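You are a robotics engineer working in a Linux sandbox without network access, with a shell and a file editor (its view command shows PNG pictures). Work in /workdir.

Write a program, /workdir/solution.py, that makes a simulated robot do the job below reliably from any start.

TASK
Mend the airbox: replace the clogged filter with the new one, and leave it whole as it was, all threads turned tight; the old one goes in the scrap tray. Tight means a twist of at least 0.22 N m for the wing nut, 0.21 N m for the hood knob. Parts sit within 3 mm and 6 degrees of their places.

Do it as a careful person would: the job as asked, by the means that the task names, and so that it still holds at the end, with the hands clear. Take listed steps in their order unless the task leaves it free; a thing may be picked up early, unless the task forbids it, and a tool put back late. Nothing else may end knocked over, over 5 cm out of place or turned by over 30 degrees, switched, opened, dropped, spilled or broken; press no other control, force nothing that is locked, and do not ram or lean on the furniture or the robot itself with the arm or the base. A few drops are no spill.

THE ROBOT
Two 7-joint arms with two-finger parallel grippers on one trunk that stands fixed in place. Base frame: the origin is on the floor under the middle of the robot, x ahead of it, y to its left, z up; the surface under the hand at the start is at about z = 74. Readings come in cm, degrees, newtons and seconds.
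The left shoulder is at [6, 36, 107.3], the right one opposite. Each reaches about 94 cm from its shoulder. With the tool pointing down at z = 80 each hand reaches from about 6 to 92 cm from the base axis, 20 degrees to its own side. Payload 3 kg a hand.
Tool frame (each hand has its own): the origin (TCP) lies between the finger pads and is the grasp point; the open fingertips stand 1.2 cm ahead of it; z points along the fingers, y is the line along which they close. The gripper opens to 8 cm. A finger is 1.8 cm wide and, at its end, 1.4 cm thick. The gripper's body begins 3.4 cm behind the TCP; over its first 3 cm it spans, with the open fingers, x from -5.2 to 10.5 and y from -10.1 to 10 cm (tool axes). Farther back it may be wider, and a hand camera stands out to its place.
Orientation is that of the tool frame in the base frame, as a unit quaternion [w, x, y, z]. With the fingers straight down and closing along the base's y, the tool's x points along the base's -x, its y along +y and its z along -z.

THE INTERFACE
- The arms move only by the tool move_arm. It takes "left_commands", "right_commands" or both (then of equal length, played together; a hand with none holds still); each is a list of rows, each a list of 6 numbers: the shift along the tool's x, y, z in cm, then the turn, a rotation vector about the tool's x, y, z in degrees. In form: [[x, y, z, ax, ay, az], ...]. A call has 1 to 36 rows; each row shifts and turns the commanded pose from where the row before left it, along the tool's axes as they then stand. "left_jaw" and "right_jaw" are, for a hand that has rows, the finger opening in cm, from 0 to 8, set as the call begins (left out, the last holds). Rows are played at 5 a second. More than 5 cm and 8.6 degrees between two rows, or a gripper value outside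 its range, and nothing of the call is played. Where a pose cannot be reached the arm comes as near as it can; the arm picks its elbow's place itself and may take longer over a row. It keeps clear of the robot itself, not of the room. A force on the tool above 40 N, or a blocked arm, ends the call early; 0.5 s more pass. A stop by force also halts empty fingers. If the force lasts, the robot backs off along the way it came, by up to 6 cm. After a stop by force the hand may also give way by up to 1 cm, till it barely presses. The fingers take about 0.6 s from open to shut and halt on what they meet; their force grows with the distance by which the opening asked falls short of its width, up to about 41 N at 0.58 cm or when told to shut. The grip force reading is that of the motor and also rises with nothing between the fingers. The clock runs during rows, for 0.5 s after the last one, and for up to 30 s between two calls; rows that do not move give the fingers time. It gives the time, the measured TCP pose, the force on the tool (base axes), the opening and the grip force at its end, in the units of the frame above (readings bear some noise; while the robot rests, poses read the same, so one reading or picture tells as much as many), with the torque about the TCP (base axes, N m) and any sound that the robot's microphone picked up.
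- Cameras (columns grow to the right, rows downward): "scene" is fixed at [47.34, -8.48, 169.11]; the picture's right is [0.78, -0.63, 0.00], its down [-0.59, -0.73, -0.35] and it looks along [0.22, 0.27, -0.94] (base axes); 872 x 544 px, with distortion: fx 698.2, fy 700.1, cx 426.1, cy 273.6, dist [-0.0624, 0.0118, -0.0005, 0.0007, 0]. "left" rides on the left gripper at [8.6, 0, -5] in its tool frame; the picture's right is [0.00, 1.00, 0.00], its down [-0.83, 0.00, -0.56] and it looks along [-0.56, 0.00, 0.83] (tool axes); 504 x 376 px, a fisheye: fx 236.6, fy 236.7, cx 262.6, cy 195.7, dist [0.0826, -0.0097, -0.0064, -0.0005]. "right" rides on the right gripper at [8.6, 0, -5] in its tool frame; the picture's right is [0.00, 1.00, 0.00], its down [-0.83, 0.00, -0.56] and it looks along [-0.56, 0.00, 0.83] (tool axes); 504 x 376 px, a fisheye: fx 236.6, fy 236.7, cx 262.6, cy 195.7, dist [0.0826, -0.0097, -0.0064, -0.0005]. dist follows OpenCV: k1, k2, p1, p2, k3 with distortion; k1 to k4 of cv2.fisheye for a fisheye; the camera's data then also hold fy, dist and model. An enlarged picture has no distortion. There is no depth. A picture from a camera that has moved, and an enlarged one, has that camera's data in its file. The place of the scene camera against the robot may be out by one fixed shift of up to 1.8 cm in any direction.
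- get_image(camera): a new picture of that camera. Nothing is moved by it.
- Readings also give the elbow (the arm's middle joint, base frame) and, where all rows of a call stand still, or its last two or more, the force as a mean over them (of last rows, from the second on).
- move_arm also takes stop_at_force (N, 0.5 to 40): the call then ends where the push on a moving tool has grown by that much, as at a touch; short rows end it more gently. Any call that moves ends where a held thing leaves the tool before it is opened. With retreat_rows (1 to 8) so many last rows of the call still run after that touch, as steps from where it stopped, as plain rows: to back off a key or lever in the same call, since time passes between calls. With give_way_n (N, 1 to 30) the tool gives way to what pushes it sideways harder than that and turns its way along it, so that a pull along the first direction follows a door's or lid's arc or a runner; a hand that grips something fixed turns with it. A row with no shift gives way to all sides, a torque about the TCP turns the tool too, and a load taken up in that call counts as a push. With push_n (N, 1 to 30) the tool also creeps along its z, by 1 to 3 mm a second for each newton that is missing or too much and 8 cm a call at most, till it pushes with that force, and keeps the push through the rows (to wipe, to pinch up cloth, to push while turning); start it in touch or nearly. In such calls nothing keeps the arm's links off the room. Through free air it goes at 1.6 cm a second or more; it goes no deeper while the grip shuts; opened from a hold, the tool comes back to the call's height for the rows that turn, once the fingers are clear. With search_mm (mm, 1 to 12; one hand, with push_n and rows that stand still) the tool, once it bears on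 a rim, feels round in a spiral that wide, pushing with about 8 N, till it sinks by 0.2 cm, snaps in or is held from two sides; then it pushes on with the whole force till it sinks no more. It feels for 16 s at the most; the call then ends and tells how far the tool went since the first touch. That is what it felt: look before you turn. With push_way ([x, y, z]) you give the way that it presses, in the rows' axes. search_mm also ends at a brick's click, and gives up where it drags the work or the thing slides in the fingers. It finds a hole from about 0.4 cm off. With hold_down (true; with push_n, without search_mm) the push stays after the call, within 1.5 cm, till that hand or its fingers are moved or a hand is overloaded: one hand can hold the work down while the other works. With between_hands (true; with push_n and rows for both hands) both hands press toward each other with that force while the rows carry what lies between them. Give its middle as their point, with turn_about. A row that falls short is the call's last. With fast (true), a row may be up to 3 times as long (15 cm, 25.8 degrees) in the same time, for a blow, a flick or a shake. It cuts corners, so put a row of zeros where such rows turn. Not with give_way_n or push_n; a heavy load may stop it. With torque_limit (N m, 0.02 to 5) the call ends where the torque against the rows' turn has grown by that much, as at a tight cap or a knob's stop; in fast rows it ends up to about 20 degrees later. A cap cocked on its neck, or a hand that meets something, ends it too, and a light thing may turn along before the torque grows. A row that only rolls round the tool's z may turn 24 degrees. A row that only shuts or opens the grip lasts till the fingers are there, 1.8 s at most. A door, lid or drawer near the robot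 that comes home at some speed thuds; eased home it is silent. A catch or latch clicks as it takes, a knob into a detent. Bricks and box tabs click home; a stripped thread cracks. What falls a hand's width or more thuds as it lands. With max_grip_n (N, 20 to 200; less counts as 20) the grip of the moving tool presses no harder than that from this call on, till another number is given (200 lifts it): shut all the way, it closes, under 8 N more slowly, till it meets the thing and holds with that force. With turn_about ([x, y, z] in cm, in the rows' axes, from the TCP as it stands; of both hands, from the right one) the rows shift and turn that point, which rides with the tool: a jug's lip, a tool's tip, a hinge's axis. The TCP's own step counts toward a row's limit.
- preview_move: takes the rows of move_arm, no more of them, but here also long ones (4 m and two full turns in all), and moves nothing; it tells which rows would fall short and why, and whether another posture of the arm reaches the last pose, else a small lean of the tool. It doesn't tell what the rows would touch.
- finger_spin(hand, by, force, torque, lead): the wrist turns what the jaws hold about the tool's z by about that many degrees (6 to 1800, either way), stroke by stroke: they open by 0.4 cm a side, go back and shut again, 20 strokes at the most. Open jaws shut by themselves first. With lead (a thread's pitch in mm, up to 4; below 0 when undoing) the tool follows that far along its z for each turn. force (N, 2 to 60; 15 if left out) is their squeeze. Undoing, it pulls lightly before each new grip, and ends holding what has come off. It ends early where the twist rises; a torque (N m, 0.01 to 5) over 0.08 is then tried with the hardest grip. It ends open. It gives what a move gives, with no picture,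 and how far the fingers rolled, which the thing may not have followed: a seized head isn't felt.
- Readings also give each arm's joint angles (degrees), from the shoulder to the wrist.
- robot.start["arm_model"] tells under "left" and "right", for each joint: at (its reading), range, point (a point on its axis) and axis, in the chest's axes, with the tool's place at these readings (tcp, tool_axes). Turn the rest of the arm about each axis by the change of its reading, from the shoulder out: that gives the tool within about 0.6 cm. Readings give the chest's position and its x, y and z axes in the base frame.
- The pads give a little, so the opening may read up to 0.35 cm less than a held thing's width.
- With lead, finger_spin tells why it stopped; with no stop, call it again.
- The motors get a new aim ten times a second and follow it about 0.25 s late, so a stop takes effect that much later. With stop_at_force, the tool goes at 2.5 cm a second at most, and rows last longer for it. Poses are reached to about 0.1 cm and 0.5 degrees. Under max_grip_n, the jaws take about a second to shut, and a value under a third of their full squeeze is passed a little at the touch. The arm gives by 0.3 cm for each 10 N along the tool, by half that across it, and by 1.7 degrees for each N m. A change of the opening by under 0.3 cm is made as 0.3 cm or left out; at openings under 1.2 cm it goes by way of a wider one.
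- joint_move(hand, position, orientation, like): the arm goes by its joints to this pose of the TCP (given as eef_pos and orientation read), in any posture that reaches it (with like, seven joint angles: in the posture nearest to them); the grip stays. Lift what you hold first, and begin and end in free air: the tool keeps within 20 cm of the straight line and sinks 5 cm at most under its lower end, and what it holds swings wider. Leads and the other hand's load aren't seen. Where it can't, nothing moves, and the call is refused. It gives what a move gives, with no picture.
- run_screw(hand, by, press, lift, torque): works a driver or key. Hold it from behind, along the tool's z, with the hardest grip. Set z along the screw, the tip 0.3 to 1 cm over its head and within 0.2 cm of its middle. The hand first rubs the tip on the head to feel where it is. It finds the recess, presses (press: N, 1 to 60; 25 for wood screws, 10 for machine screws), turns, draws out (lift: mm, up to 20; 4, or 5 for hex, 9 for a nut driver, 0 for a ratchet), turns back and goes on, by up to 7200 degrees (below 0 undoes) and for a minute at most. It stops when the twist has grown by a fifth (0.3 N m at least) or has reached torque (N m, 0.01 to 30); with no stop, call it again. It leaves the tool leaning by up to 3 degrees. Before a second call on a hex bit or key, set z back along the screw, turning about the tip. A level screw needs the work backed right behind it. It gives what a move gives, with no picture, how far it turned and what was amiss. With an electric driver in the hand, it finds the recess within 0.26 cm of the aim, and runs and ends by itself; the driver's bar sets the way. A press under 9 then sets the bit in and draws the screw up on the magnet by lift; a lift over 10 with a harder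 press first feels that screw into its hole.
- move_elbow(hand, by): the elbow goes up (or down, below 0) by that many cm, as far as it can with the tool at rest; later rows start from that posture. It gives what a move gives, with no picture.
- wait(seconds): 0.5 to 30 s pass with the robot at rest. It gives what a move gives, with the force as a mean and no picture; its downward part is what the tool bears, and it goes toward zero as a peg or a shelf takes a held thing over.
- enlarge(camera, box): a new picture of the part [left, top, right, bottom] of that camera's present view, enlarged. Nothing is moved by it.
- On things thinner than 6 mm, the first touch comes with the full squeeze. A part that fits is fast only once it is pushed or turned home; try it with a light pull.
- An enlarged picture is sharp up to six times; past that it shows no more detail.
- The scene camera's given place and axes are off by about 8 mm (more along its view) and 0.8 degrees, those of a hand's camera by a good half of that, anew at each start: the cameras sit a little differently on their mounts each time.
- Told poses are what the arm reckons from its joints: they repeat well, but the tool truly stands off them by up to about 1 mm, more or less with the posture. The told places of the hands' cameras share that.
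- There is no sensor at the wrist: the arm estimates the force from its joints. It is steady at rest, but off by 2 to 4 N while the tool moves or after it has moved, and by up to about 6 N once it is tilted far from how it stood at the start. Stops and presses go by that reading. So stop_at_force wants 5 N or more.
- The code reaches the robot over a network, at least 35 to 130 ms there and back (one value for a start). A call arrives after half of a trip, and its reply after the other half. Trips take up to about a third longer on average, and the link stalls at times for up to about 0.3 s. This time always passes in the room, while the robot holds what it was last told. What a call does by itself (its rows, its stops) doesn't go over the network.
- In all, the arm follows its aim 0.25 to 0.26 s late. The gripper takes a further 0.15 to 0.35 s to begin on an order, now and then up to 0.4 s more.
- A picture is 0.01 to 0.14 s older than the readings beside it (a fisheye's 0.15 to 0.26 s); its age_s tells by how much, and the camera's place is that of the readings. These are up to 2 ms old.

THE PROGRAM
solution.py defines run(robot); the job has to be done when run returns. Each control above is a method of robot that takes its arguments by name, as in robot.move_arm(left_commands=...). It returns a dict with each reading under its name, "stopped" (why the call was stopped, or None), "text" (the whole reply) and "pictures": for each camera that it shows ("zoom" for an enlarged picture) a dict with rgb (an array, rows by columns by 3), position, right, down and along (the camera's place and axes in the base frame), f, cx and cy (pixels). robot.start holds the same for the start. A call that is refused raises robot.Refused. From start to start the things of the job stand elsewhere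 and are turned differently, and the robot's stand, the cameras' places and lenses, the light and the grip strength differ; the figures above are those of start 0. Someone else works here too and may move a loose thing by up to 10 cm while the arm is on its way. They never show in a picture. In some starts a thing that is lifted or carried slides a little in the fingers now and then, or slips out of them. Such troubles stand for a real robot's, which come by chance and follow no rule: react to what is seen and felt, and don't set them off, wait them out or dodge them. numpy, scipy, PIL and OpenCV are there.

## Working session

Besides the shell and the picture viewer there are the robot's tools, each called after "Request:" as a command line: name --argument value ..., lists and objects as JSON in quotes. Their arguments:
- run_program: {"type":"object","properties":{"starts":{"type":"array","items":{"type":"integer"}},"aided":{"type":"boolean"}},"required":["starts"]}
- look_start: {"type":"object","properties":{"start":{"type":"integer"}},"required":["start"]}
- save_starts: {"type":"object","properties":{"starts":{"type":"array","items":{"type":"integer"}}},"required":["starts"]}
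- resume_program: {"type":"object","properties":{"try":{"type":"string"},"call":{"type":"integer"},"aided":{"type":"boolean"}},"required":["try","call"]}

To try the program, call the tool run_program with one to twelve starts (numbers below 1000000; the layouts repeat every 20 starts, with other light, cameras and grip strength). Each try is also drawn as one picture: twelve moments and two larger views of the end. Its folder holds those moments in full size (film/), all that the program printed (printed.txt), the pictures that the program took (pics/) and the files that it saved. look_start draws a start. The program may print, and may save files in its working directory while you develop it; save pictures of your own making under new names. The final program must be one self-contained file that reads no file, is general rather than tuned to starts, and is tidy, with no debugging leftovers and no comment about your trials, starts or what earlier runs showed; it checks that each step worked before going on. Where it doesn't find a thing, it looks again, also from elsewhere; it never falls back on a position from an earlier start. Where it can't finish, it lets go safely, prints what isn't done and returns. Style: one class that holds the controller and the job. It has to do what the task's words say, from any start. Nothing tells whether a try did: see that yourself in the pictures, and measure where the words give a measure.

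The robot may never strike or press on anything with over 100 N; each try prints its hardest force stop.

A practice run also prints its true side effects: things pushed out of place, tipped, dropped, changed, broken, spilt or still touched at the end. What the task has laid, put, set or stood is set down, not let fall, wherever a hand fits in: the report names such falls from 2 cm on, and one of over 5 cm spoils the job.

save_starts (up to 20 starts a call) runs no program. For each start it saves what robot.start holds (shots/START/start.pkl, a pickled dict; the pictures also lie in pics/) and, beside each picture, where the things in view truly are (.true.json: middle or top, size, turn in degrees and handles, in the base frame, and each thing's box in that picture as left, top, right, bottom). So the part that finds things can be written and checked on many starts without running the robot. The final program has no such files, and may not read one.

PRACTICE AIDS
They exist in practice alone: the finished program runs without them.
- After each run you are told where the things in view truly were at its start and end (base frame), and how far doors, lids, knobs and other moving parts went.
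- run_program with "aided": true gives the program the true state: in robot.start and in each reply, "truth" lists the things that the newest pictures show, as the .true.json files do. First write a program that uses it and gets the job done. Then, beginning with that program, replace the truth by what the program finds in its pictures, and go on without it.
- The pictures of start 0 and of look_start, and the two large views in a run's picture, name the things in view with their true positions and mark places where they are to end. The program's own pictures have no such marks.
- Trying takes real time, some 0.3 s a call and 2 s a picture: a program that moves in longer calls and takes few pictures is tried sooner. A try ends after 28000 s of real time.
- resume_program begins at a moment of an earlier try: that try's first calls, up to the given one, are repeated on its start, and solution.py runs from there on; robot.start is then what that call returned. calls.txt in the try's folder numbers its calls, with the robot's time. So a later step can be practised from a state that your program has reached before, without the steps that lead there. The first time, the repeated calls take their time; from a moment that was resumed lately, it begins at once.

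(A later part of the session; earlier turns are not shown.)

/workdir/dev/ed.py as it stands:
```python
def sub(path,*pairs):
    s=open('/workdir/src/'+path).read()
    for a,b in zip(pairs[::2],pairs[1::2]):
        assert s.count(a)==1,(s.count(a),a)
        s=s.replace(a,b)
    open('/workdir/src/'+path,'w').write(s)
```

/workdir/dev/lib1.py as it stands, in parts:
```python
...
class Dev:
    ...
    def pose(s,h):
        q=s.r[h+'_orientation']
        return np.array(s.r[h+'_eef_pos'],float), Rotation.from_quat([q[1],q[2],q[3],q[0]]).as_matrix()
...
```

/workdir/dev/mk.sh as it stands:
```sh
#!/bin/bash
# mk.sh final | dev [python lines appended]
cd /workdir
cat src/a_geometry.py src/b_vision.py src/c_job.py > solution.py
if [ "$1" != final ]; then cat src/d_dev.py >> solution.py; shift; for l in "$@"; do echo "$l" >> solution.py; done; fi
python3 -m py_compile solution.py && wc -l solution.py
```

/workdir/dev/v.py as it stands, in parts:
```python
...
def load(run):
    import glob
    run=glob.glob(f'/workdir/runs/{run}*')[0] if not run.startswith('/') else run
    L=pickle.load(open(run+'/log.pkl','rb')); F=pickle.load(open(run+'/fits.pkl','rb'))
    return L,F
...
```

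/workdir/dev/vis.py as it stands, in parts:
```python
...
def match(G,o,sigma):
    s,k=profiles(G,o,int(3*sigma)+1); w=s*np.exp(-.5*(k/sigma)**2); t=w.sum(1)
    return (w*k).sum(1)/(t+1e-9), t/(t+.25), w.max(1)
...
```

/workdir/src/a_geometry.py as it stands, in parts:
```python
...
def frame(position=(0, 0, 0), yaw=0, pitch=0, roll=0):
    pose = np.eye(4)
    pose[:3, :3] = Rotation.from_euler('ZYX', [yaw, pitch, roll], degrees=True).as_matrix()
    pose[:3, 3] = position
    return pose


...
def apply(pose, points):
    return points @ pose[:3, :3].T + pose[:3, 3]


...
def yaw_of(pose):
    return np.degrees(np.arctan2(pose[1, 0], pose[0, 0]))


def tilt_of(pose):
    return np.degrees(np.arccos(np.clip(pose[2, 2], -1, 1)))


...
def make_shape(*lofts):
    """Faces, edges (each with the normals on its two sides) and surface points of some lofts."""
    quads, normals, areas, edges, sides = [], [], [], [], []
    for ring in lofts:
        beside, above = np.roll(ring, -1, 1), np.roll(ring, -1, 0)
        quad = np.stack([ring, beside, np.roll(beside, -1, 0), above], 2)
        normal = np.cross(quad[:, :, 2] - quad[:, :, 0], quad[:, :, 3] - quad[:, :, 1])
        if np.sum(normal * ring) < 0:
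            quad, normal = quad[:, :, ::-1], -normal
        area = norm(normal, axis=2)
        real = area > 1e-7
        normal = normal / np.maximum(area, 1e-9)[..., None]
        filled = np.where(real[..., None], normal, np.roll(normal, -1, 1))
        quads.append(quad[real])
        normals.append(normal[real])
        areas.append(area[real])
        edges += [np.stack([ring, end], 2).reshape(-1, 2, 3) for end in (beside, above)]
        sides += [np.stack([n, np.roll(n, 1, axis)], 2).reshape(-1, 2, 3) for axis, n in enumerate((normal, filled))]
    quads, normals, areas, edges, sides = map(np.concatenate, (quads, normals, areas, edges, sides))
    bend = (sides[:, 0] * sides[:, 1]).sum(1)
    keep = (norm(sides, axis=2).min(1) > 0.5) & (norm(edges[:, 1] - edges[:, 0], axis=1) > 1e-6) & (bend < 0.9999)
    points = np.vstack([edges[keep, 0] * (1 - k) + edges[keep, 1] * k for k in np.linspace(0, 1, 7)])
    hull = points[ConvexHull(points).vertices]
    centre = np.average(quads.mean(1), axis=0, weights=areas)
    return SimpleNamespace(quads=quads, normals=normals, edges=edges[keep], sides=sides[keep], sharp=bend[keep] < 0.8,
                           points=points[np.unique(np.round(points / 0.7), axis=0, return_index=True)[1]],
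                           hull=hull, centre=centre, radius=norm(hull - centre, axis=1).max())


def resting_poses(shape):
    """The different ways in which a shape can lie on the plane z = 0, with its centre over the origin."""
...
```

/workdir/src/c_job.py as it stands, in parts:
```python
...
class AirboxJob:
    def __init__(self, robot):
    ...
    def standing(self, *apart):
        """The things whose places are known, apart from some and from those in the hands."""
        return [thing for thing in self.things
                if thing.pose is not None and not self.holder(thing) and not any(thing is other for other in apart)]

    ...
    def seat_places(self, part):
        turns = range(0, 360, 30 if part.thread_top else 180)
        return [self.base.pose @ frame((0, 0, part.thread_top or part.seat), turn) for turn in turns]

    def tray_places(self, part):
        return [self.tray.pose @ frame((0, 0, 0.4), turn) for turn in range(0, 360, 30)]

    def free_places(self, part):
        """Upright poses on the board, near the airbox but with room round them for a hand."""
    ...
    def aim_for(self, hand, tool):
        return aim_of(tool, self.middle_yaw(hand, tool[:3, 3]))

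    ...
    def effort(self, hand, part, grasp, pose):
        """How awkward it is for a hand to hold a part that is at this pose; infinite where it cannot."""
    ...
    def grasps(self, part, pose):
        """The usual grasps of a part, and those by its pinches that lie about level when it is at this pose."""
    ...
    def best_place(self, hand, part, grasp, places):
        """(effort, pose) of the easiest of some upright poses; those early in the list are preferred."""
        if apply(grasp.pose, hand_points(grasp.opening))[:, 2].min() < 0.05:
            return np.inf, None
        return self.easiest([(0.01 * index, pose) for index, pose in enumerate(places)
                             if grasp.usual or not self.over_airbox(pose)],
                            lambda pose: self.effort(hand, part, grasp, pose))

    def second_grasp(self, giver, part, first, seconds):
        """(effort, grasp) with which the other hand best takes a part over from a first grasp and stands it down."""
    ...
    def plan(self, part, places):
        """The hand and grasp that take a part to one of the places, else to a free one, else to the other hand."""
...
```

```bash
cd /workdir; cat > dev/pl.py <<'EOF'
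# offline planner: job=load_state(path)
import sys,pickle,time,glob
exec(open('/workdir/src/a_geometry.py').read()+open('/workdir/src/b_vision.py').read()+open('/workdir/src/c_job.py').read())
np.set_printoptions(precision=2, suppress=True, linewidth=200)
class R: start=None
def load_state(path):
    d=pickle.load(open(path,'rb')); s=AirboxJob.__new__(AirboxJob); s.__dict__.update(d)
    for t in s.things: t.shape=globals()[t.shape]
    ref=AirboxJob.__new__(AirboxJob); ref.make_hand=lambda *a:None; AirboxJob.__init__(ref,R)
    if not hasattr(s,'nest'): s.nest=ref.nest; s.nest.pose=s.board@frame(yaw=90); s.things.insert(1,s.nest); s.failed_tools=[]
    for t,r in zip(s.things,ref.things): t.__dict__.update({k:v for k,v in vars(r).items() if k!='pose'})
    return s
EOF
cat > /tmp/t1.py <<'EOF'
exec(open('/workdir/dev/pl.py').read())
for path,name in (('030_start21/state_0193','hood'),('030_start33/state_0483','nut')):
    s=load_state('/workdir/runs/'+path+'.pkl'); part=getattr(s,name)
    print([ (t.name,(t.pose[:3,3]-s.board[:3,3]).round(1)) for t in s.things], s.board[:3,3])
    t=time.time(); G=list(s.grasps(part,part.pose)); print(len(G),time.time()-t)
    for g in G:
        e=[s.effort(h,part,g,part.pose) for h in s.hands]
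        if g.width<1 or min(e)<99: print(g.usual,g.width,s.aim_for(s.right,part.pose@g.pose),np.round(e,1))
    t=time.time()
    try:
        h,g=s.plan(part,s.free_places(part) if name=='hood' else s.seat_places(part)); print(h.name,g.usual,g.width,s.aim_for(h,part.pose@g.pose),time.time()-t)
        print(s.second_grasp(h,part,g,s.grasps(part,np.eye(4))))
    except InterruptedError as e: print(e)
EOF
python3 /tmp/t1.py | cut -c1-400 | head -70
```

```text
[('airbox base', array([0., 0., 0.])), ('nest', array([0., 0., 0.])), ('scrap tray', array([ 2.5, 21.6,  0. ])), ('hood knob', array([-11.5,   0. ,   0. ])), ('hood', array([ -5.9, -21.2,   2.8])), ('wing nut', array([ 0.,  0., 10.])), ('retaining plate', array([0. , 0. , 8.4])), ('old filter', array([0. , 0. , 4.2])), ('new filter', array([  5.6, -20.3,  -0. ]))] [ 50.01 -10.01  75.45]
42 0.03199362754821777
False 0.55 [ 48.07 -28.63  78.25 119.2   20.     0.  ] [3.1 inf]
False 0.55 [ 48.07 -28.63  78.6  119.2   20.     0.  ] [3.1 inf]
False 0.55 [ 48.07 -28.63  78.25 119.2   30.     0.  ] [3.3 inf]
False 0.55 [ 48.07 -28.63  78.6  119.2   30.     0.  ] [3.4 inf]
False 0.55 [ 48.07 -28.63  78.95 119.2   30.     0.  ] [3.3 inf]
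False 0.55 [ 48.07 -28.63  79.2  119.2   30.     0.  ] [3.4 inf]
False 0.55 [ 48.07 -28.63  78.25 119.2   40.    -0.  ] [3.9 inf]
False 0.55 [ 48.07 -28.63  78.6  119.2   40.    -0.  ] [3.6 inf]
False 0.55 [ 48.07 -28.63  78.95 119.2   40.    -0.  ] [3.8 inf]
False 0.55 [ 48.07 -28.63  78.25 119.2   50.     0.  ] [inf inf]
False 0.55 [ 48.07 -28.63  78.6  119.2   50.     0.  ] [inf inf]
False 0.55 [ 48.07 -28.63  78.95 119.2   50.     0.  ] [inf inf]
False 0.55 [ 48.07 -28.63  78.25 -60.8  -30.     0.  ] [2.7 inf]
False 0.55 [ 48.07 -28.63  78.6  -60.8  -30.     0.  ] [2.8 inf]
False 0.55 [ 48.07 -28.63  78.95 -60.8  -30.     0.  ] [2.7 inf]
False 0.55 [ 48.07 -28.63  79.2  -60.8  -30.     0.  ] [2.8 inf]
False 0.55 [ 48.07 -28.63  78.25 -60.8  -20.     0.  ] [2.5 inf]
False 0.55 [ 48.07 -28.63  78.6  -60.8  -20.     0.  ] [2.5 inf]
False 0.55 [ 39.96 -33.17  78.32 -60.8  -30.     0.  ] [1.2 inf]
False 0.55 [ 39.96 -33.17  78.67 -60.8  -30.     0.  ] [1.2 inf]
False 0.55 [ 39.96 -33.17  79.02 -60.8  -30.     0.  ] [1.2 inf]
False 0.55 [ 39.96 -33.17  79.27 -60.8  -30.     0.  ] [1.2 inf]
False 0.55 [ 39.96 -33.17  78.32 -60.8  -20.    -0.  ] [ 1. inf]
False 0.55 [ 39.96 -33.17  78.67 -60.8  -20.    -0.  ] [ 1. inf]
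False 0.55 [ 39.96 -33.17  78.32 119.2   20.     0.  ] [1.6 inf]
False 0.55 [ 39.96 -33.17  78.67 119.2   20.     0.  ] [1.6 inf]
False 0.55 [ 39.96 -33.17  78.32 119.2   30.     0.  ] [1.8 inf]
False 0.55 [ 39.96 -33.17  78.67 119.2   30.     0.  ] [1.8 inf]
False 0.55 [ 39.96 -33.17  79.02 119.2   30.     0.  ] [1.8 inf]
False 0.55 [ 39.96 -33.17  79.27 119.2   30.     0.  ] [1.8 inf]
False 0.55 [ 39.96 -33.17  78.32 119.2   40.    -0.  ] [ 2. inf]
False 0.55 [ 39.96 -33.17  78.67 119.2   40.    -0.  ] [ 2. inf]
False 0.55 [ 39.96 -33.17  79.02 119.2   40.    -0.  ] [ 2. inf]
False 0.55 [ 39.96 -33.17  78.32 119.2   50.     0.  ] [2.2 inf]
False 0.55 [ 39.96 -33.17  78.67 119.2   50.     0.  ] [2.2 inf]
False 0.55 [ 39.96 -33.17  79.02 119.2   50.     0.  ] [2.2 inf]
right False 0.55 [ 39.96 -33.17  78.32 119.2   50.     0.  ] 1.540558099746704
(np.float64(2.2623690635367044), namespace(pose=array([[-1. ,  0. ,  0. ,  0. ],
       [ 0. ,  1. ,  0. ,  0. ],
       [-0. ,  0. , -1. ,  5.8],
       [ 0. ,  0. ,  0. ,  1. ]]), width=5.77, effort=0, usual=True, opening=8))
[('airbox base', array([ 0., -0., -0.])), ('nest', array([0., 0., 0.])), ('scrap tray', array([ 2.4, 21.5,  0. ])), ('hood knob', array([-11.5,  -0. ,  -0. ])), ('hood', array([-11.6,  19.9,   0. ])), ('wing nut', array([ -5.8, -10.5,  -0. ])), ('retaining plate', array([-0. , -0.1,  8.4])), ('old filter', array([ 2.6, 21.7,  0.4])), ('new filter', array([ 0. , -0.1,  4.2]))] [70.12 -0.   75.42]
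278 0.025627613067626953
False 3.28 [ 64.3  -10.49  77.42  -1.87 -30.     0.  ] [1.1 1.1]
False 3.28 [ 64.3  -10.49  77.17  -1.87 -20.     0.  ] [1.6 1.6]
False 3.28 [ 64.3  -10.49  77.42  -1.87 -20.     0.  ] [1.2 1.2]
False 3.28 [ 64.3  -10.49  76.82  -1.87 -10.     0.  ] [3.1 3.2]
False 3.28 [ 64.3  -10.49  77.17  -1.87 -10.     0.  ] [2.4 2.5]
False 3.28 [ 64.3  -10.49  77.42  -1.87 -10.     0.  ] [2.1 2.3]
False 3.28 [ 64.3  -10.49  76.82 178.13  10.     0.  ] [4.8 5. ]
False 3.28 [ 64.3  -10.49  77.17 178.13  10.     0.  ] [4.1 4.3]
False 3.28 [ 64.3  -10.49  77.42 178.13  10.     0.  ] [3.9 4.1]
False 3.28 [ 64.3  -10.49  77.17 178.13  20.     0.  ] [3.4 3.4]
False 3.28 [ 64.3  -10.49  77.42 178.13  20.     0.  ] [3. 3.]
False 3.28 [ 64.3  -10.49  77.17 178.13  30.     0.  ] [3.2 3.2]
False 3.28 [ 64.3  -10.49  77.42 178.13  30.     0.  ] [2.9 2.9]
False 3.28 [ 64.3  -10.49  77.17 178.13  40.     0.  ] [4.2 4.2]
False 3.28 [ 64.3  -10.49  77.17 178.13  50.     0.  ] [5.6 5.6]
False 1.4 [ 64.3  -10.49  76.82  88.13 -10.     0.  ] [1.1 inf]
False 1.4 [ 64.3  -10.49  76.82  88.13   0.     0.  ] [2.3 inf]
False 1.4 [ 64.3  -10.49  76.82 -91.87   0.     0.  ] [inf 4.3]
False 1.4 [ 64.3  -10.49  76.82 -91.87  10.     0.  ] [inf  4.]
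False 3.28 [ 64.3  -10.49  76.82 178.13  10.     0.  ] [4.8 5. ]
False 3.28 [ 64.3  -10.49  77.17 178.13  10.     0.  ] [4.1 4.3]
False 3.28 [ 64.3  -10.49  77.42 178.13  10.     0.  ] [3.9 4.1]
False 3.28 [ 64.3  -10.49  77.17 178.13  20.     0.  ] [3.4 3.4]
False 3.28 [ 64.3  -10.49  77.42 178.13  20.     0.  ] [3. 3.]
False 3.28 [ 64.3  -10.49  77.17 178.13  30.     0.  ] [3.2 3.2]
```

```bash
cd /workdir; cat > /tmp/p.py <<'EOF'
exec(open('/workdir/dev/ed.py').read())
sub('a_geometry.py',"for k in np.linspace(0, 1, 7)])","for k in np.linspace(0, 1, 15)])","np.round(points / 0.7)","np.round(points / 0.25)")
EOF
python3 /tmp/p.py; cat >> /tmp/t1.py <<'EOF'
print({k:len(v.points) for k,v in globals().items() if k.isupper() and hasattr(v,'points')})
EOF
python3 /tmp/t1.py | cut -c1-200 | grep -v "^False 3.28\|^False 1.4" | head -50;  dev/mk.sh dev "RESUME='/workdir/runs/030_start21/state_0193.pkl'; STOP=5"
```

```text
[('airbox base', array([0., 0., 0.])), ('nest', array([0., 0., 0.])), ('scrap tray', array([ 2.5, 21.6,  0. ])), ('hood knob', array([-11.5,   0. ,   0. ])), ('hood', array([ -5.9, -21.2,   2.8])), ('
30 0.09610176086425781
False 0.55 [ 48.07 -28.63  78.25 119.2   20.     0.  ] [3.3 inf]
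False 0.55 [ 48.07 -28.63  78.25 119.2   30.     0.  ] [3.7 inf]
False 0.55 [ 48.07 -28.63  78.6  119.2   30.     0.  ] [3.8 inf]
False 0.55 [ 48.07 -28.63  78.25 119.2   40.    -0.  ] [4.2 inf]
False 0.55 [ 48.07 -28.63  78.6  119.2   40.    -0.  ] [4.1 inf]
False 0.55 [ 48.07 -28.63  78.95 119.2   40.    -0.  ] [4.2 inf]
False 0.55 [ 48.07 -28.63  78.25 119.2   50.     0.  ] [inf inf]
False 0.55 [ 48.07 -28.63  78.6  119.2   50.     0.  ] [inf inf]
False 0.55 [ 48.07 -28.63  78.95 119.2   50.     0.  ] [inf inf]
False 0.55 [ 48.07 -28.63  78.25 -60.8  -30.     0.  ] [3.2 inf]
False 0.55 [ 48.07 -28.63  78.6  -60.8  -30.     0.  ] [3.2 inf]
False 0.55 [ 48.07 -28.63  78.25 -60.8  -20.     0.  ] [2.7 inf]
False 0.55 [ 39.96 -33.17  78.32 -60.8  -30.     0.  ] [1.2 inf]
False 0.55 [ 39.96 -33.17  78.67 -60.8  -30.     0.  ] [1.2 inf]
False 0.55 [ 39.96 -33.17  78.32 -60.8  -20.    -0.  ] [ 1. inf]
False 0.55 [ 39.96 -33.17  78.32 119.2   20.     0.  ] [1.6 inf]
False 0.55 [ 39.96 -33.17  78.32 119.2   30.     0.  ] [1.8 inf]
False 0.55 [ 39.96 -33.17  78.67 119.2   30.     0.  ] [1.8 inf]
False 0.55 [ 39.96 -33.17  78.32 119.2   40.    -0.  ] [ 2. inf]
False 0.55 [ 39.96 -33.17  78.67 119.2   40.    -0.  ] [ 2. inf]
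False 0.55 [ 39.96 -33.17  79.02 119.2   40.    -0.  ] [ 2. inf]
False 0.55 [ 39.96 -33.17  78.32 119.2   50.     0.  ] [2.2 inf]
False 0.55 [ 39.96 -33.17  78.67 119.2   50.     0.  ] [2.2 inf]
False 0.55 [ 39.96 -33.17  79.02 119.2   50.     0.  ] [2.2 inf]
right False 0.55 [ 39.96 -33.17  78.32 119.2   50.     0.  ] 2.38139271736145
(np.float64(2.2623690635367044), namespace(pose=array([[-1. ,  0. ,  0. ,  0. ],
       [ 0. ,  1. ,  0. ,  0. ],
       [-0. ,  0. , -1. ,  5.8],
       [ 0. ,  0. ,  0. ,  1. ]]), width=5.77, effort=0, usual=True, opening=8))
[('airbox base', array([ 0., -0., -0.])), ('nest', array([0., 0., 0.])), ('scrap tray', array([ 2.4, 21.5,  0. ])), ('hood knob', array([-11.5,  -0. ,  -0. ])), ('hood', array([-11.6,  19.9,   0. ])),
278 0.0552980899810791
right False 1.4 [ 64.3  -10.49  76.82  88.13 -10.     0.  ] 10.268691778182983
(inf, None)
{'NUT': 202, 'KNOB': 342, 'HOOD': 1212, 'PLATE': 570, 'FILTER': 1180, 'BASE': 938, 'NEST': 600, 'TRAY': 672, 'FINGER': 148}
1436 solution.py
```

Request:
resume_program --try "030_start21" --call 193 --aided true

```text
start 21: the program ran to its end; ended at 483 s after 51 calls; force stops 0; side effects: none; picture: runs/032_start21/film.png
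truly, at the start (base frame, cm): new filter middle [55.6, -30.3, 77.7], turned -164.0 degrees; red airbox hood middle [50.0, -10.0, 83.5], turned -90.0 degrees; hood knob middle [50.0, -10.0, 88.4], turned -90.0 degrees; scrap tray top [52.5, 11.5, 75.8], turned -90.0 degrees; airbox base middle [50.0, -10.0, 81.9], turned -90.0 degrees; scrap tray middle [52.5, 11.5, 76.8], turned -90.0 degrees; airbox leaflet middle [73.0, -11.4, 87.3], turned -89.0 degrees; airbox board middle [45.5, -10.0, 75.2], turned -90.0 degrees
truly, at the end (base frame, cm): new filter middle [55.6, -30.3, 77.7], turned -164.0 degrees; filter retaining plate middle [50.0, -10.0, 84.6], turned -89.0 degrees; red airbox hood middle [38.3, 10.0, 79.3], turned -179.0 degrees; wing nut middle [50.0, -10.0, 86.1], turned -89.0 degrees; hood knob middle [38.5, -10.0, 76.3], turned 53.0 degrees; clogged filter middle [50.0, -10.0, 81.9], turned -89.0 degrees; scrap tray top [52.5, 11.5, 75.8], turned -90.0 degrees; scrap tray middle [52.5, 11.5, 76.8], turned -90.0 degrees
Stopped: dev stop. Not done: take off the wing nut, take off the retaining plate, put the old filter in the tray, fit the new filter, fit the retaining plate, fit the wing nut, tighten the wing nut, fit the hood, fit the hood knob, tighten the hood knob, check that the old filter is still in the tray
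```

```bash
cd /workdir; cat runs/032_start21/dev.txt | cut -c1-260; cat runs/032_start21/calls.txt | tail -52 | cut -c1-160 | grep -n joint_move
```

```text
[193 382s 0r] STEP 4 take off the hood
      fit#0 recognise HOOD [0, 1] m 0.89 [ 44.17 -31.17  78.31] yaw 29.2 tilt 89.6
   found hood [ -5.84 -21.16   2.86] err [-0.   -0.01  0.04] yaw 0 tilt 90/90
   plan right PINCH w0.55 [ 39.96 -33.17  78.38 119.17  50.     0.  ] 2.3s
      fit#1 pick HOOD [2] m 0.90 [ 44.22 -31.11  78.29] yaw 29.1 tilt 89.4
   grip right hood [ 39.96 -33.17  78.38 119.17  50.     0.  ] e [0.02 0.01 0.03] w [0.48] h 2.86
   HANDOVER right
      fit#2 check_hold HOOD [3] m 0.76 [ 42.37 -51.62 107.76] yaw -85.4 tilt 146.0
   hold hood change [-0.03 -0.05 -0.07 -0.07 -5.96 -3.12] err [ 0.05 -0.1   0.08] yaw 1 tilt 146/148
   swing right True z [ 0.25  0.96 -0.15] x [-0.78  0.29  0.55] [ 50 -12 -34 144 102  57 -13] [ 10. -39. 140.] e [ 0.03 -0.03 -0.01  0.12  0.15  0.1 ]
   swing left True z [ 0.25 -0.96 -0.15] x [ 0.51 -0.01  0.86] [ 65 -20 -39 152 111  46  64] [  9.  43. 139.] e [ 0.03 -0.01  0.01  0.12 -0.16 -0.09]
   grip left hood [  47.62   -3.77  106.21 -180.93   59.39   71.97] e [-0.06  0.02  0.05] w [5.8] h 29.86
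   release hood [ 51.41  -9.54 109.38 -20.45  33.51  79.32] [-0.99  0.66 29.87] F [-0.7, -2.3, 0.3]
   swing right True z [ 0.  0. -1.] x [-1.  0. -0.] [ -6 -31 -10 148  -6  63 -12] [ -4. -36. 138.] e [-0.01 -0.01  0.02  0.11  0.   -0.23]
   swing left True z [ 0.  0. -1.] x [-1.  0. -0.] [-23 -36  19 150  12  66 -12] [ -4.  29. 137.] e [ 0.01  0.04 -0.04 -0.    0.23 -0.34]
      fit#3 check_hold HOOD [4] m 0.64 [38.38  9.98 79.43] yaw -0.0 tilt 1.9
   hold hood change [-0.24 -0.   -0.02 -0.77  2.2  -0.4 ] err [ 0.11 -0.06 -0.02] yaw -1 tilt 2/1
      stop: stopped in row 14 (left hand): the force on the tool changed by as much as was asked; the 
   lower hood short -0.04 xy [0.02 0.06]
   release hood [38.22 10.01 81.21 -0.56 -2.18 -0.91] [-11.62  19.96  -0.04] F [1.6, -0.3, 0.2]
[235 469s 69r] STEP 4 take off the hood
      fit#4 recognise HOOD [5, 6] m 0.90 [38.37 10.08 75.47] yaw 1.5 tilt 0.1
      fit#5 recognise HOOD [5, 6] m 0.89 [38.38 10.07 75.45] yaw 1.5 tilt 0.0
   found hood [-11.63  20.08   0.  ] err [0.08 0.07 0.1 ] yaw 0 tilt 0/0
[244 483s 80r] END
23:215 426.0 s joint_move
24:216 429.3 s joint_move
30:222 443.6 s joint_move
31:223 448.5 s joint_move
```

View /workdir/runs/032_start21/film.png

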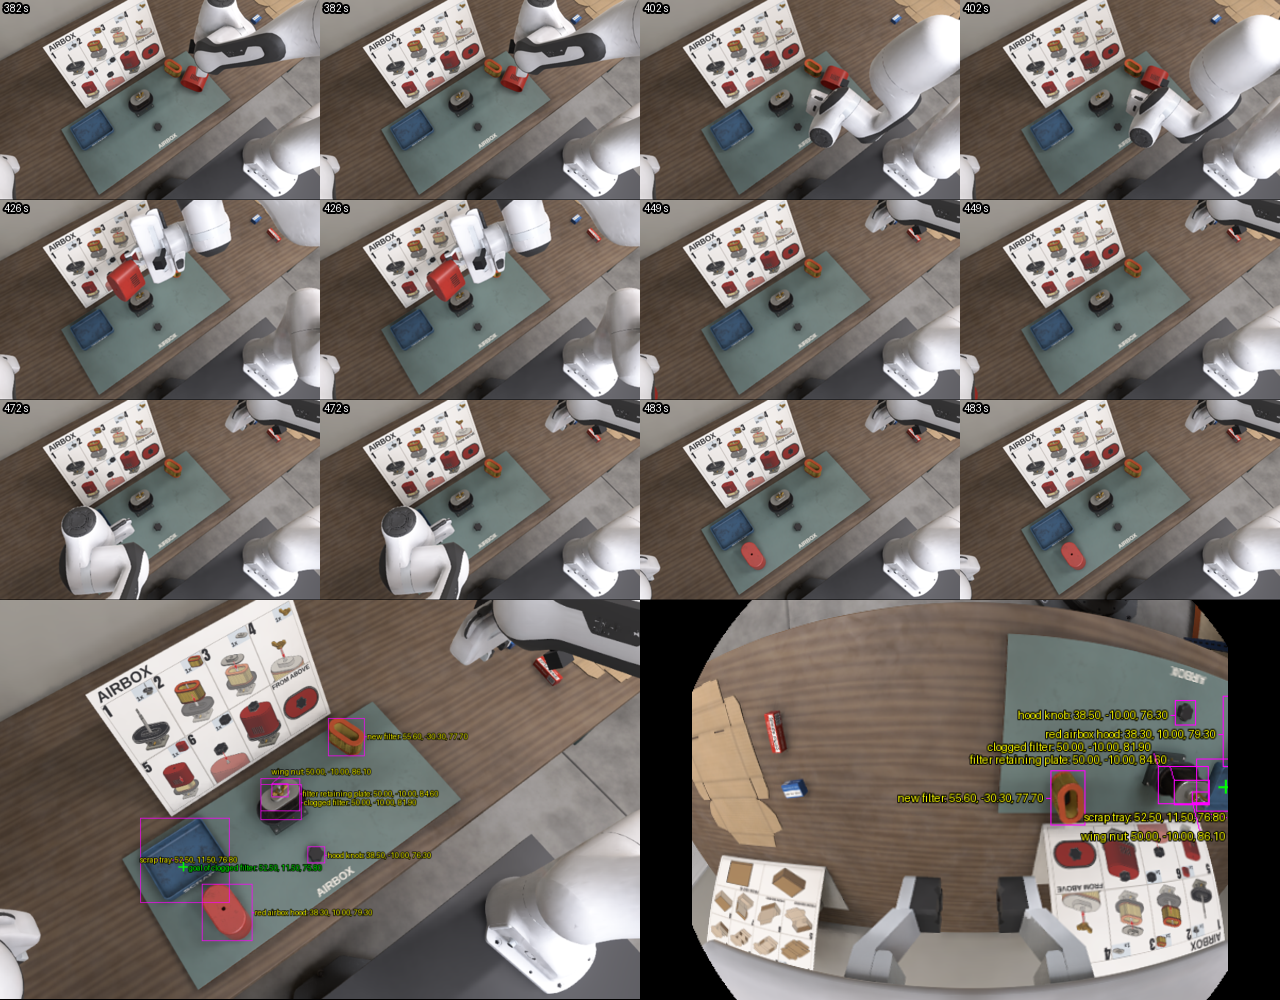

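```bash
cd /workdir; grep -h "STEP" runs/030_start25/dev.txt | cut -c1-70 | tr '\n' ';' | cut -c1-2500; cat > dev/mc.py <<'EOF'
exec(open('/workdir/dev/pl.py').read())
import re
seed=int(sys.argv[1]); names=sys.argv[2].split(','); N=int(sys.argv[3])
rng=np.random.default_rng(seed)
STEPS={'knob':(3,14),'hood':(4,13),'nut':(5,10),'plate':(6,9),'old':(7,),'new':(8,)}
states={}
for r in (22,25,27,28,29,32):
    for l in open(f'/workdir/runs/030_start{r}/dev.txt'):
        m=re.match(r'\[(\d+) .*STEP (\d+)',l)
        if m: states.setdefault((r,int(m[2])),f'/workdir/runs/030_start{r}/state_{int(m[1]):04d}.pkl')
out=[]
for name in names:
  for i in range(N):
    r=rng.choice((22,25,27,28,29,32)); st=rng.choice(STEPS[name]); s=load_state(states[r,st]); part=getattr(s,name)
    rests=resting_poses(part.shape); rest=rests[i%len(rests)]
    while True:
        x,y=rng.uniform(-18,8),rng.uniform(-28,28)
        pose=s.board@frame((x,y,0),rng.uniform(0,360))@rest
        P=apply(pose,part.shape.points)
        bad=False
        for t in s.standing(part):
            H=ConvexHull(apply(t.pose,t.shape.hull)) if t is not s.base else ConvexHull(apply(t.pose,t.shape.hull[t.shape.hull[:,2]<5]))
            if ((P@H.equations[:,:3].T+H.equations[:,3]).max(1)<0).any(): bad=True
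        if not bad: break
    part.pose=pose; t=time.time()
    places=s.free_places(part) if st<7 else s.tray_places(part) if st==7 else s.seat_places(part)
    try:
        h,g=s.plan(part,places); res='usual' if g.usual else 'direct' if s.best_place(h,part,g,s.free_places(part))[0]<np.inf else 'pass'
        res+=' %s w%.1f lean %.0f'%(h.name,g.width,s.aim_for(h,pose@g.pose)[4])
    except InterruptedError:
        n=sum(s.effort(h,part,g,pose)<np.inf for g in s.grasps(part,pose) for h in s.hands); res='NONE takeable=%d'%n
    print(name,'tilt %.0f'%tilt_of(pose),res,'| r',r,'st',st,'board',s.board[:2,3].round(),'at %.0f %.0f yaw %.0f'%(x,y,yaw_of(pose)),'%.1fs'%(time.time()-t),flush=True)
EOF
export OMP_NUM_THREADS=1 OPENBLAS_NUM_THREADS=1; (timeout 560 python3 dev/mc.py 1 hood,new,old 45 > /tmp/mc1.txt 2>&1 &  timeout 560 python3 dev/mc.py 2 knob,nut,plate 24 > /tmp/mc2.txt 2>&1; wait); cat /tmp/mc1.txt /tmp/mc2.txt | awk '{k=$1" "$3" "$4; n[k]++; t[k]+=$NF} END{for(k in n) print k,n[k],t[k]/n[k]}' | sort
```

```text
[0 0s 0r] STEP 0 find the airbox;[41 61s 44r] STEP 1 find the scrap tray;[56 83s 72r] STEP 2 find the new filter;[69 109s 108r] STEP 3 take off the hood knob;[117 247s 216r] STEP 3 take off the hood knob;[153 312s 263r] STEP 3 take off the hood knob;[163 329s 273r] STEP 4 take off the hood;[183 368s 302r] STEP 4 take off the hood;[190 376s 310r] STEP 5 take off the wing nut;[246 513s 409r] STEP 5 take off the wing nut;[292 606s 471r] STEP 5 take off the wing nut;[299 614s 479r] STEP 6 take off the retaining plate;[324 660s 511r] STEP 6 take off the retaining plate;[331 668s 519r] STEP 7 put the old filter in the tray;[365 735s 571r] STEP 7 put the old filter in the tray;[378 753s 591r] STEP 8 fit the new filter;[409 812s 638r] STEP 8 fit the new filter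;[416 820s 646r] STEP 9 fit the retaining plate;[448 876s 686r] STEP 9 fit the retaining plate;[456 889s 697r] STEP 10 fit the wing nut;[478 925s 718r] STEP 10 fit the wing nut;[485 933s 724r] STEP 11 tighten the wing nut;[560 1121s 874r] STEP 12 fit the hood;[582 1160s 901r] STEP 12 fit the hood;[589 1168s 908r] STEP 13 fit the hood knob;[609 1202s 930r] STEP 13 fit the hood knob;[616 1210s 936r] STEP 14 tighten the hood knob;[681 1374s 1081r] STEP 15 check that the old filter is still in the tr;
hood 0 usual 1 2.9
hood 141 pass 1 6.3
hood 180 pass 1 3.6
hood 91 pass 2 3.3
knob 0 direct 1 7.3
knob 0 usual 5 4.06
knob 180 NONE 1 8.2
knob 180 pass 5 4.16
knob 44 NONE 1 9.5
knob 44 direct 5 10.42
knob 90 NONE 4 4.875
knob 90 pass 2 67.5
nut 0 NONE 3 1.5
nut 0 direct 1 3.3
nut 0 usual 2 1.45
nut 132 NONE 4 0.5
nut 132 pass 2 9.05
nut 180 NONE 3 1.7
nut 180 pass 3 13.2667
nut 90 NONE 4 1.7
nut 90 pass 2 23.55
plate 0 usual 1 1.1
```

```bash
cd /workdir; cat /tmp/mc1.txt; grep -v usual /tmp/mc2.txt
```

```text
hood tilt 91 pass left w0.6 lean -20 | r 27 st 13 board [50. -5.] at 7 -20 yaw -19 4.7s
hood tilt 180 pass right w0.6 lean 0 | r 25 st 4 board [ 60. -10.] at -4 -26 yaw 92 3.6s
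hood tilt 141 pass left w0.6 lean -30 | r 32 st 13 board [70.  5.] at -9 16 yaw 109 6.3s
hood tilt 0 usual left w5.8 lean 0 | r 22 st 4 board [70. -5.] at -11 14 yaw 101 2.9s
hood tilt 91 pass right w0.6 lean 50 | r 27 st 4 board [50. -5.] at -4 -12 yaw 57 1.9s
knob tilt 180 pass left w3.2 lean 0 | r 32 st 3 board [70.  5.] at -10 18 yaw -147 4.0s
knob tilt 44 NONE takeable=38 | r 28 st 3 board [ 70. -10.] at -7 9 yaw 152 9.5s
knob tilt 90 NONE takeable=0 | r 25 st 14 board [ 60. -10.] at 7 10 yaw -159 1.9s
knob tilt 180 pass right w3.2 lean -10 | r 22 st 3 board [70. -5.] at -9 1 yaw 141 4.7s
knob tilt 44 direct right w3.2 lean 40 | r 28 st 14 board [ 70. -10.] at -15 -22 yaw 73 18.1s
knob tilt 90 NONE takeable=44 | r 27 st 14 board [50. -5.] at -7 1 yaw -87 8.8s
knob tilt 180 pass left w3.2 lean 0 | r 27 st 14 board [50. -5.] at -7 22 yaw 40 2.5s
knob tilt 0 direct left w3.2 lean 0 | r 22 st 14 board [70. -5.] at -5 11 yaw 122 7.3s
knob tilt 44 direct right w3.2 lean 40 | r 29 st 14 board [50. -5.] at -12 -22 yaw 14 3.2s
knob tilt 90 NONE takeable=0 | r 28 st 14 board [ 70. -10.] at -6 22 yaw 1 2.7s
knob tilt 180 NONE takeable=0 | r 27 st 3 board [50. -5.] at 7 5 yaw 95 8.2s
knob tilt 44 direct right w3.2 lean 40 | r 29 st 14 board [50. -5.] at -15 -27 yaw -60 2.2s
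knob tilt 90 NONE takeable=20 | r 27 st 3 board [50. -5.] at -6 -1 yaw -77 6.1s
knob tilt 180 pass right w3.2 lean -0 | r 28 st 14 board [ 70. -10.] at -12 11 yaw 20 3.8s
knob tilt 44 direct right w3.2 lean 20 | r 22 st 3 board [70. -5.] at -10 -27 yaw -62 3.7s
knob tilt 90 pass left w3.2 lean 50 | r 28 st 3 board [ 70. -10.] at -17 27 yaw -139 63.2s
knob tilt 180 pass right w3.2 lean -0 | r 25 st 3 board [ 60. -10.] at -17 -6 yaw -48 5.8s
knob tilt 44 direct left w3.2 lean 40 | r 29 st 3 board [50. -5.] at -10 6 yaw 103 24.9s
knob tilt 90 pass right w3.2 lean -30 | r 29 st 14 board [50. -5.] at 7 -25 yaw 135 71.8s
nut tilt 132 pass right w3.3 lean -0 | r 22 st 5 board [70. -5.] at 3 -25 yaw 172 10.8s
nut tilt 90 pass right w3.3 lean -30 | r 29 st 10 board [50. -5.] at -16 -14 yaw -54 14.0s
nut tilt 180 NONE takeable=0 | r 22 st 5 board [70. -5.] at -6 17 yaw 117 2.2s
nut tilt 0 direct left w3.3 lean -10 | r 29 st 10 board [50. -5.] at -13 3 yaw 104 3.3s
nut tilt 132 NONE takeable=0 | r 28 st 5 board [ 70. -10.] at -18 23 yaw 62 0.2s
nut tilt 90 NONE takeable=20 | r 27 st 5 board [50. -5.] at -15 26 yaw 62 3.3s
nut tilt 180 NONE takeable=0 | r 28 st 5 board [ 70. -10.] at -1 -8 yaw 71 2.1s
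nut tilt 0 NONE takeable=0 | r 28 st 5 board [ 70. -10.] at -6 5 yaw -134 1.8s
nut tilt 132 NONE takeable=2 | r 27 st 10 board [50. -5.] at 5 -14 yaw -125 1.1s
nut tilt 90 NONE takeable=0 | r 32 st 5 board [70.  5.] at -11 -4 yaw -171 0.6s
nut tilt 180 pass right w3.3 lean 0 | r 32 st 10 board [70.  5.] at 7 -19 yaw 7 9.3s
nut tilt 0 NONE takeable=0 | r 29 st 10 board [50. -5.] at -5 23 yaw -95 1.1s
nut tilt 132 NONE takeable=0 | r 27 st 10 board [50. -5.] at 3 13 yaw 146 0.4s
nut tilt 90 NONE takeable=0 | r 32 st 5 board [70.  5.] at 1 -15 yaw 110 1.1s
nut tilt 180 pass left w1.4 lean -30 | r 22 st 10 board [70. -5.] at -17 11 yaw -78 29.5s
nut tilt 0 NONE takeable=0 | r 25 st 5 board [ 60. -10.] at -9 -17 yaw 171 1.6s
nut tilt 132 NONE takeable=0 | r 27 st 5 board [50. -5.] at 3 6 yaw -79 0.3s
nut tilt 90 NONE takeable=18 | r 25 st 10 board [ 60. -10.] at -9 10 yaw -13 1.8s
nut tilt 180 NONE takeable=0 | r 32 st 5 board [70.  5.] at -18 22 yaw 165 0.8s
nut tilt 132 pass right w3.3 lean -0 | r 29 st 10 board [50. -5.] at -16 -19 yaw -51 7.3s
nut tilt 90 pass right w3.3 lean -30 | r 29 st 5 board [50. -5.] at -14 -25 yaw -53 33.1s
nut tilt 180 pass right w1.4 lean 0 | r 25 st 5 board [ 60. -10.] at -1 -16 yaw 159 1.0s
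```

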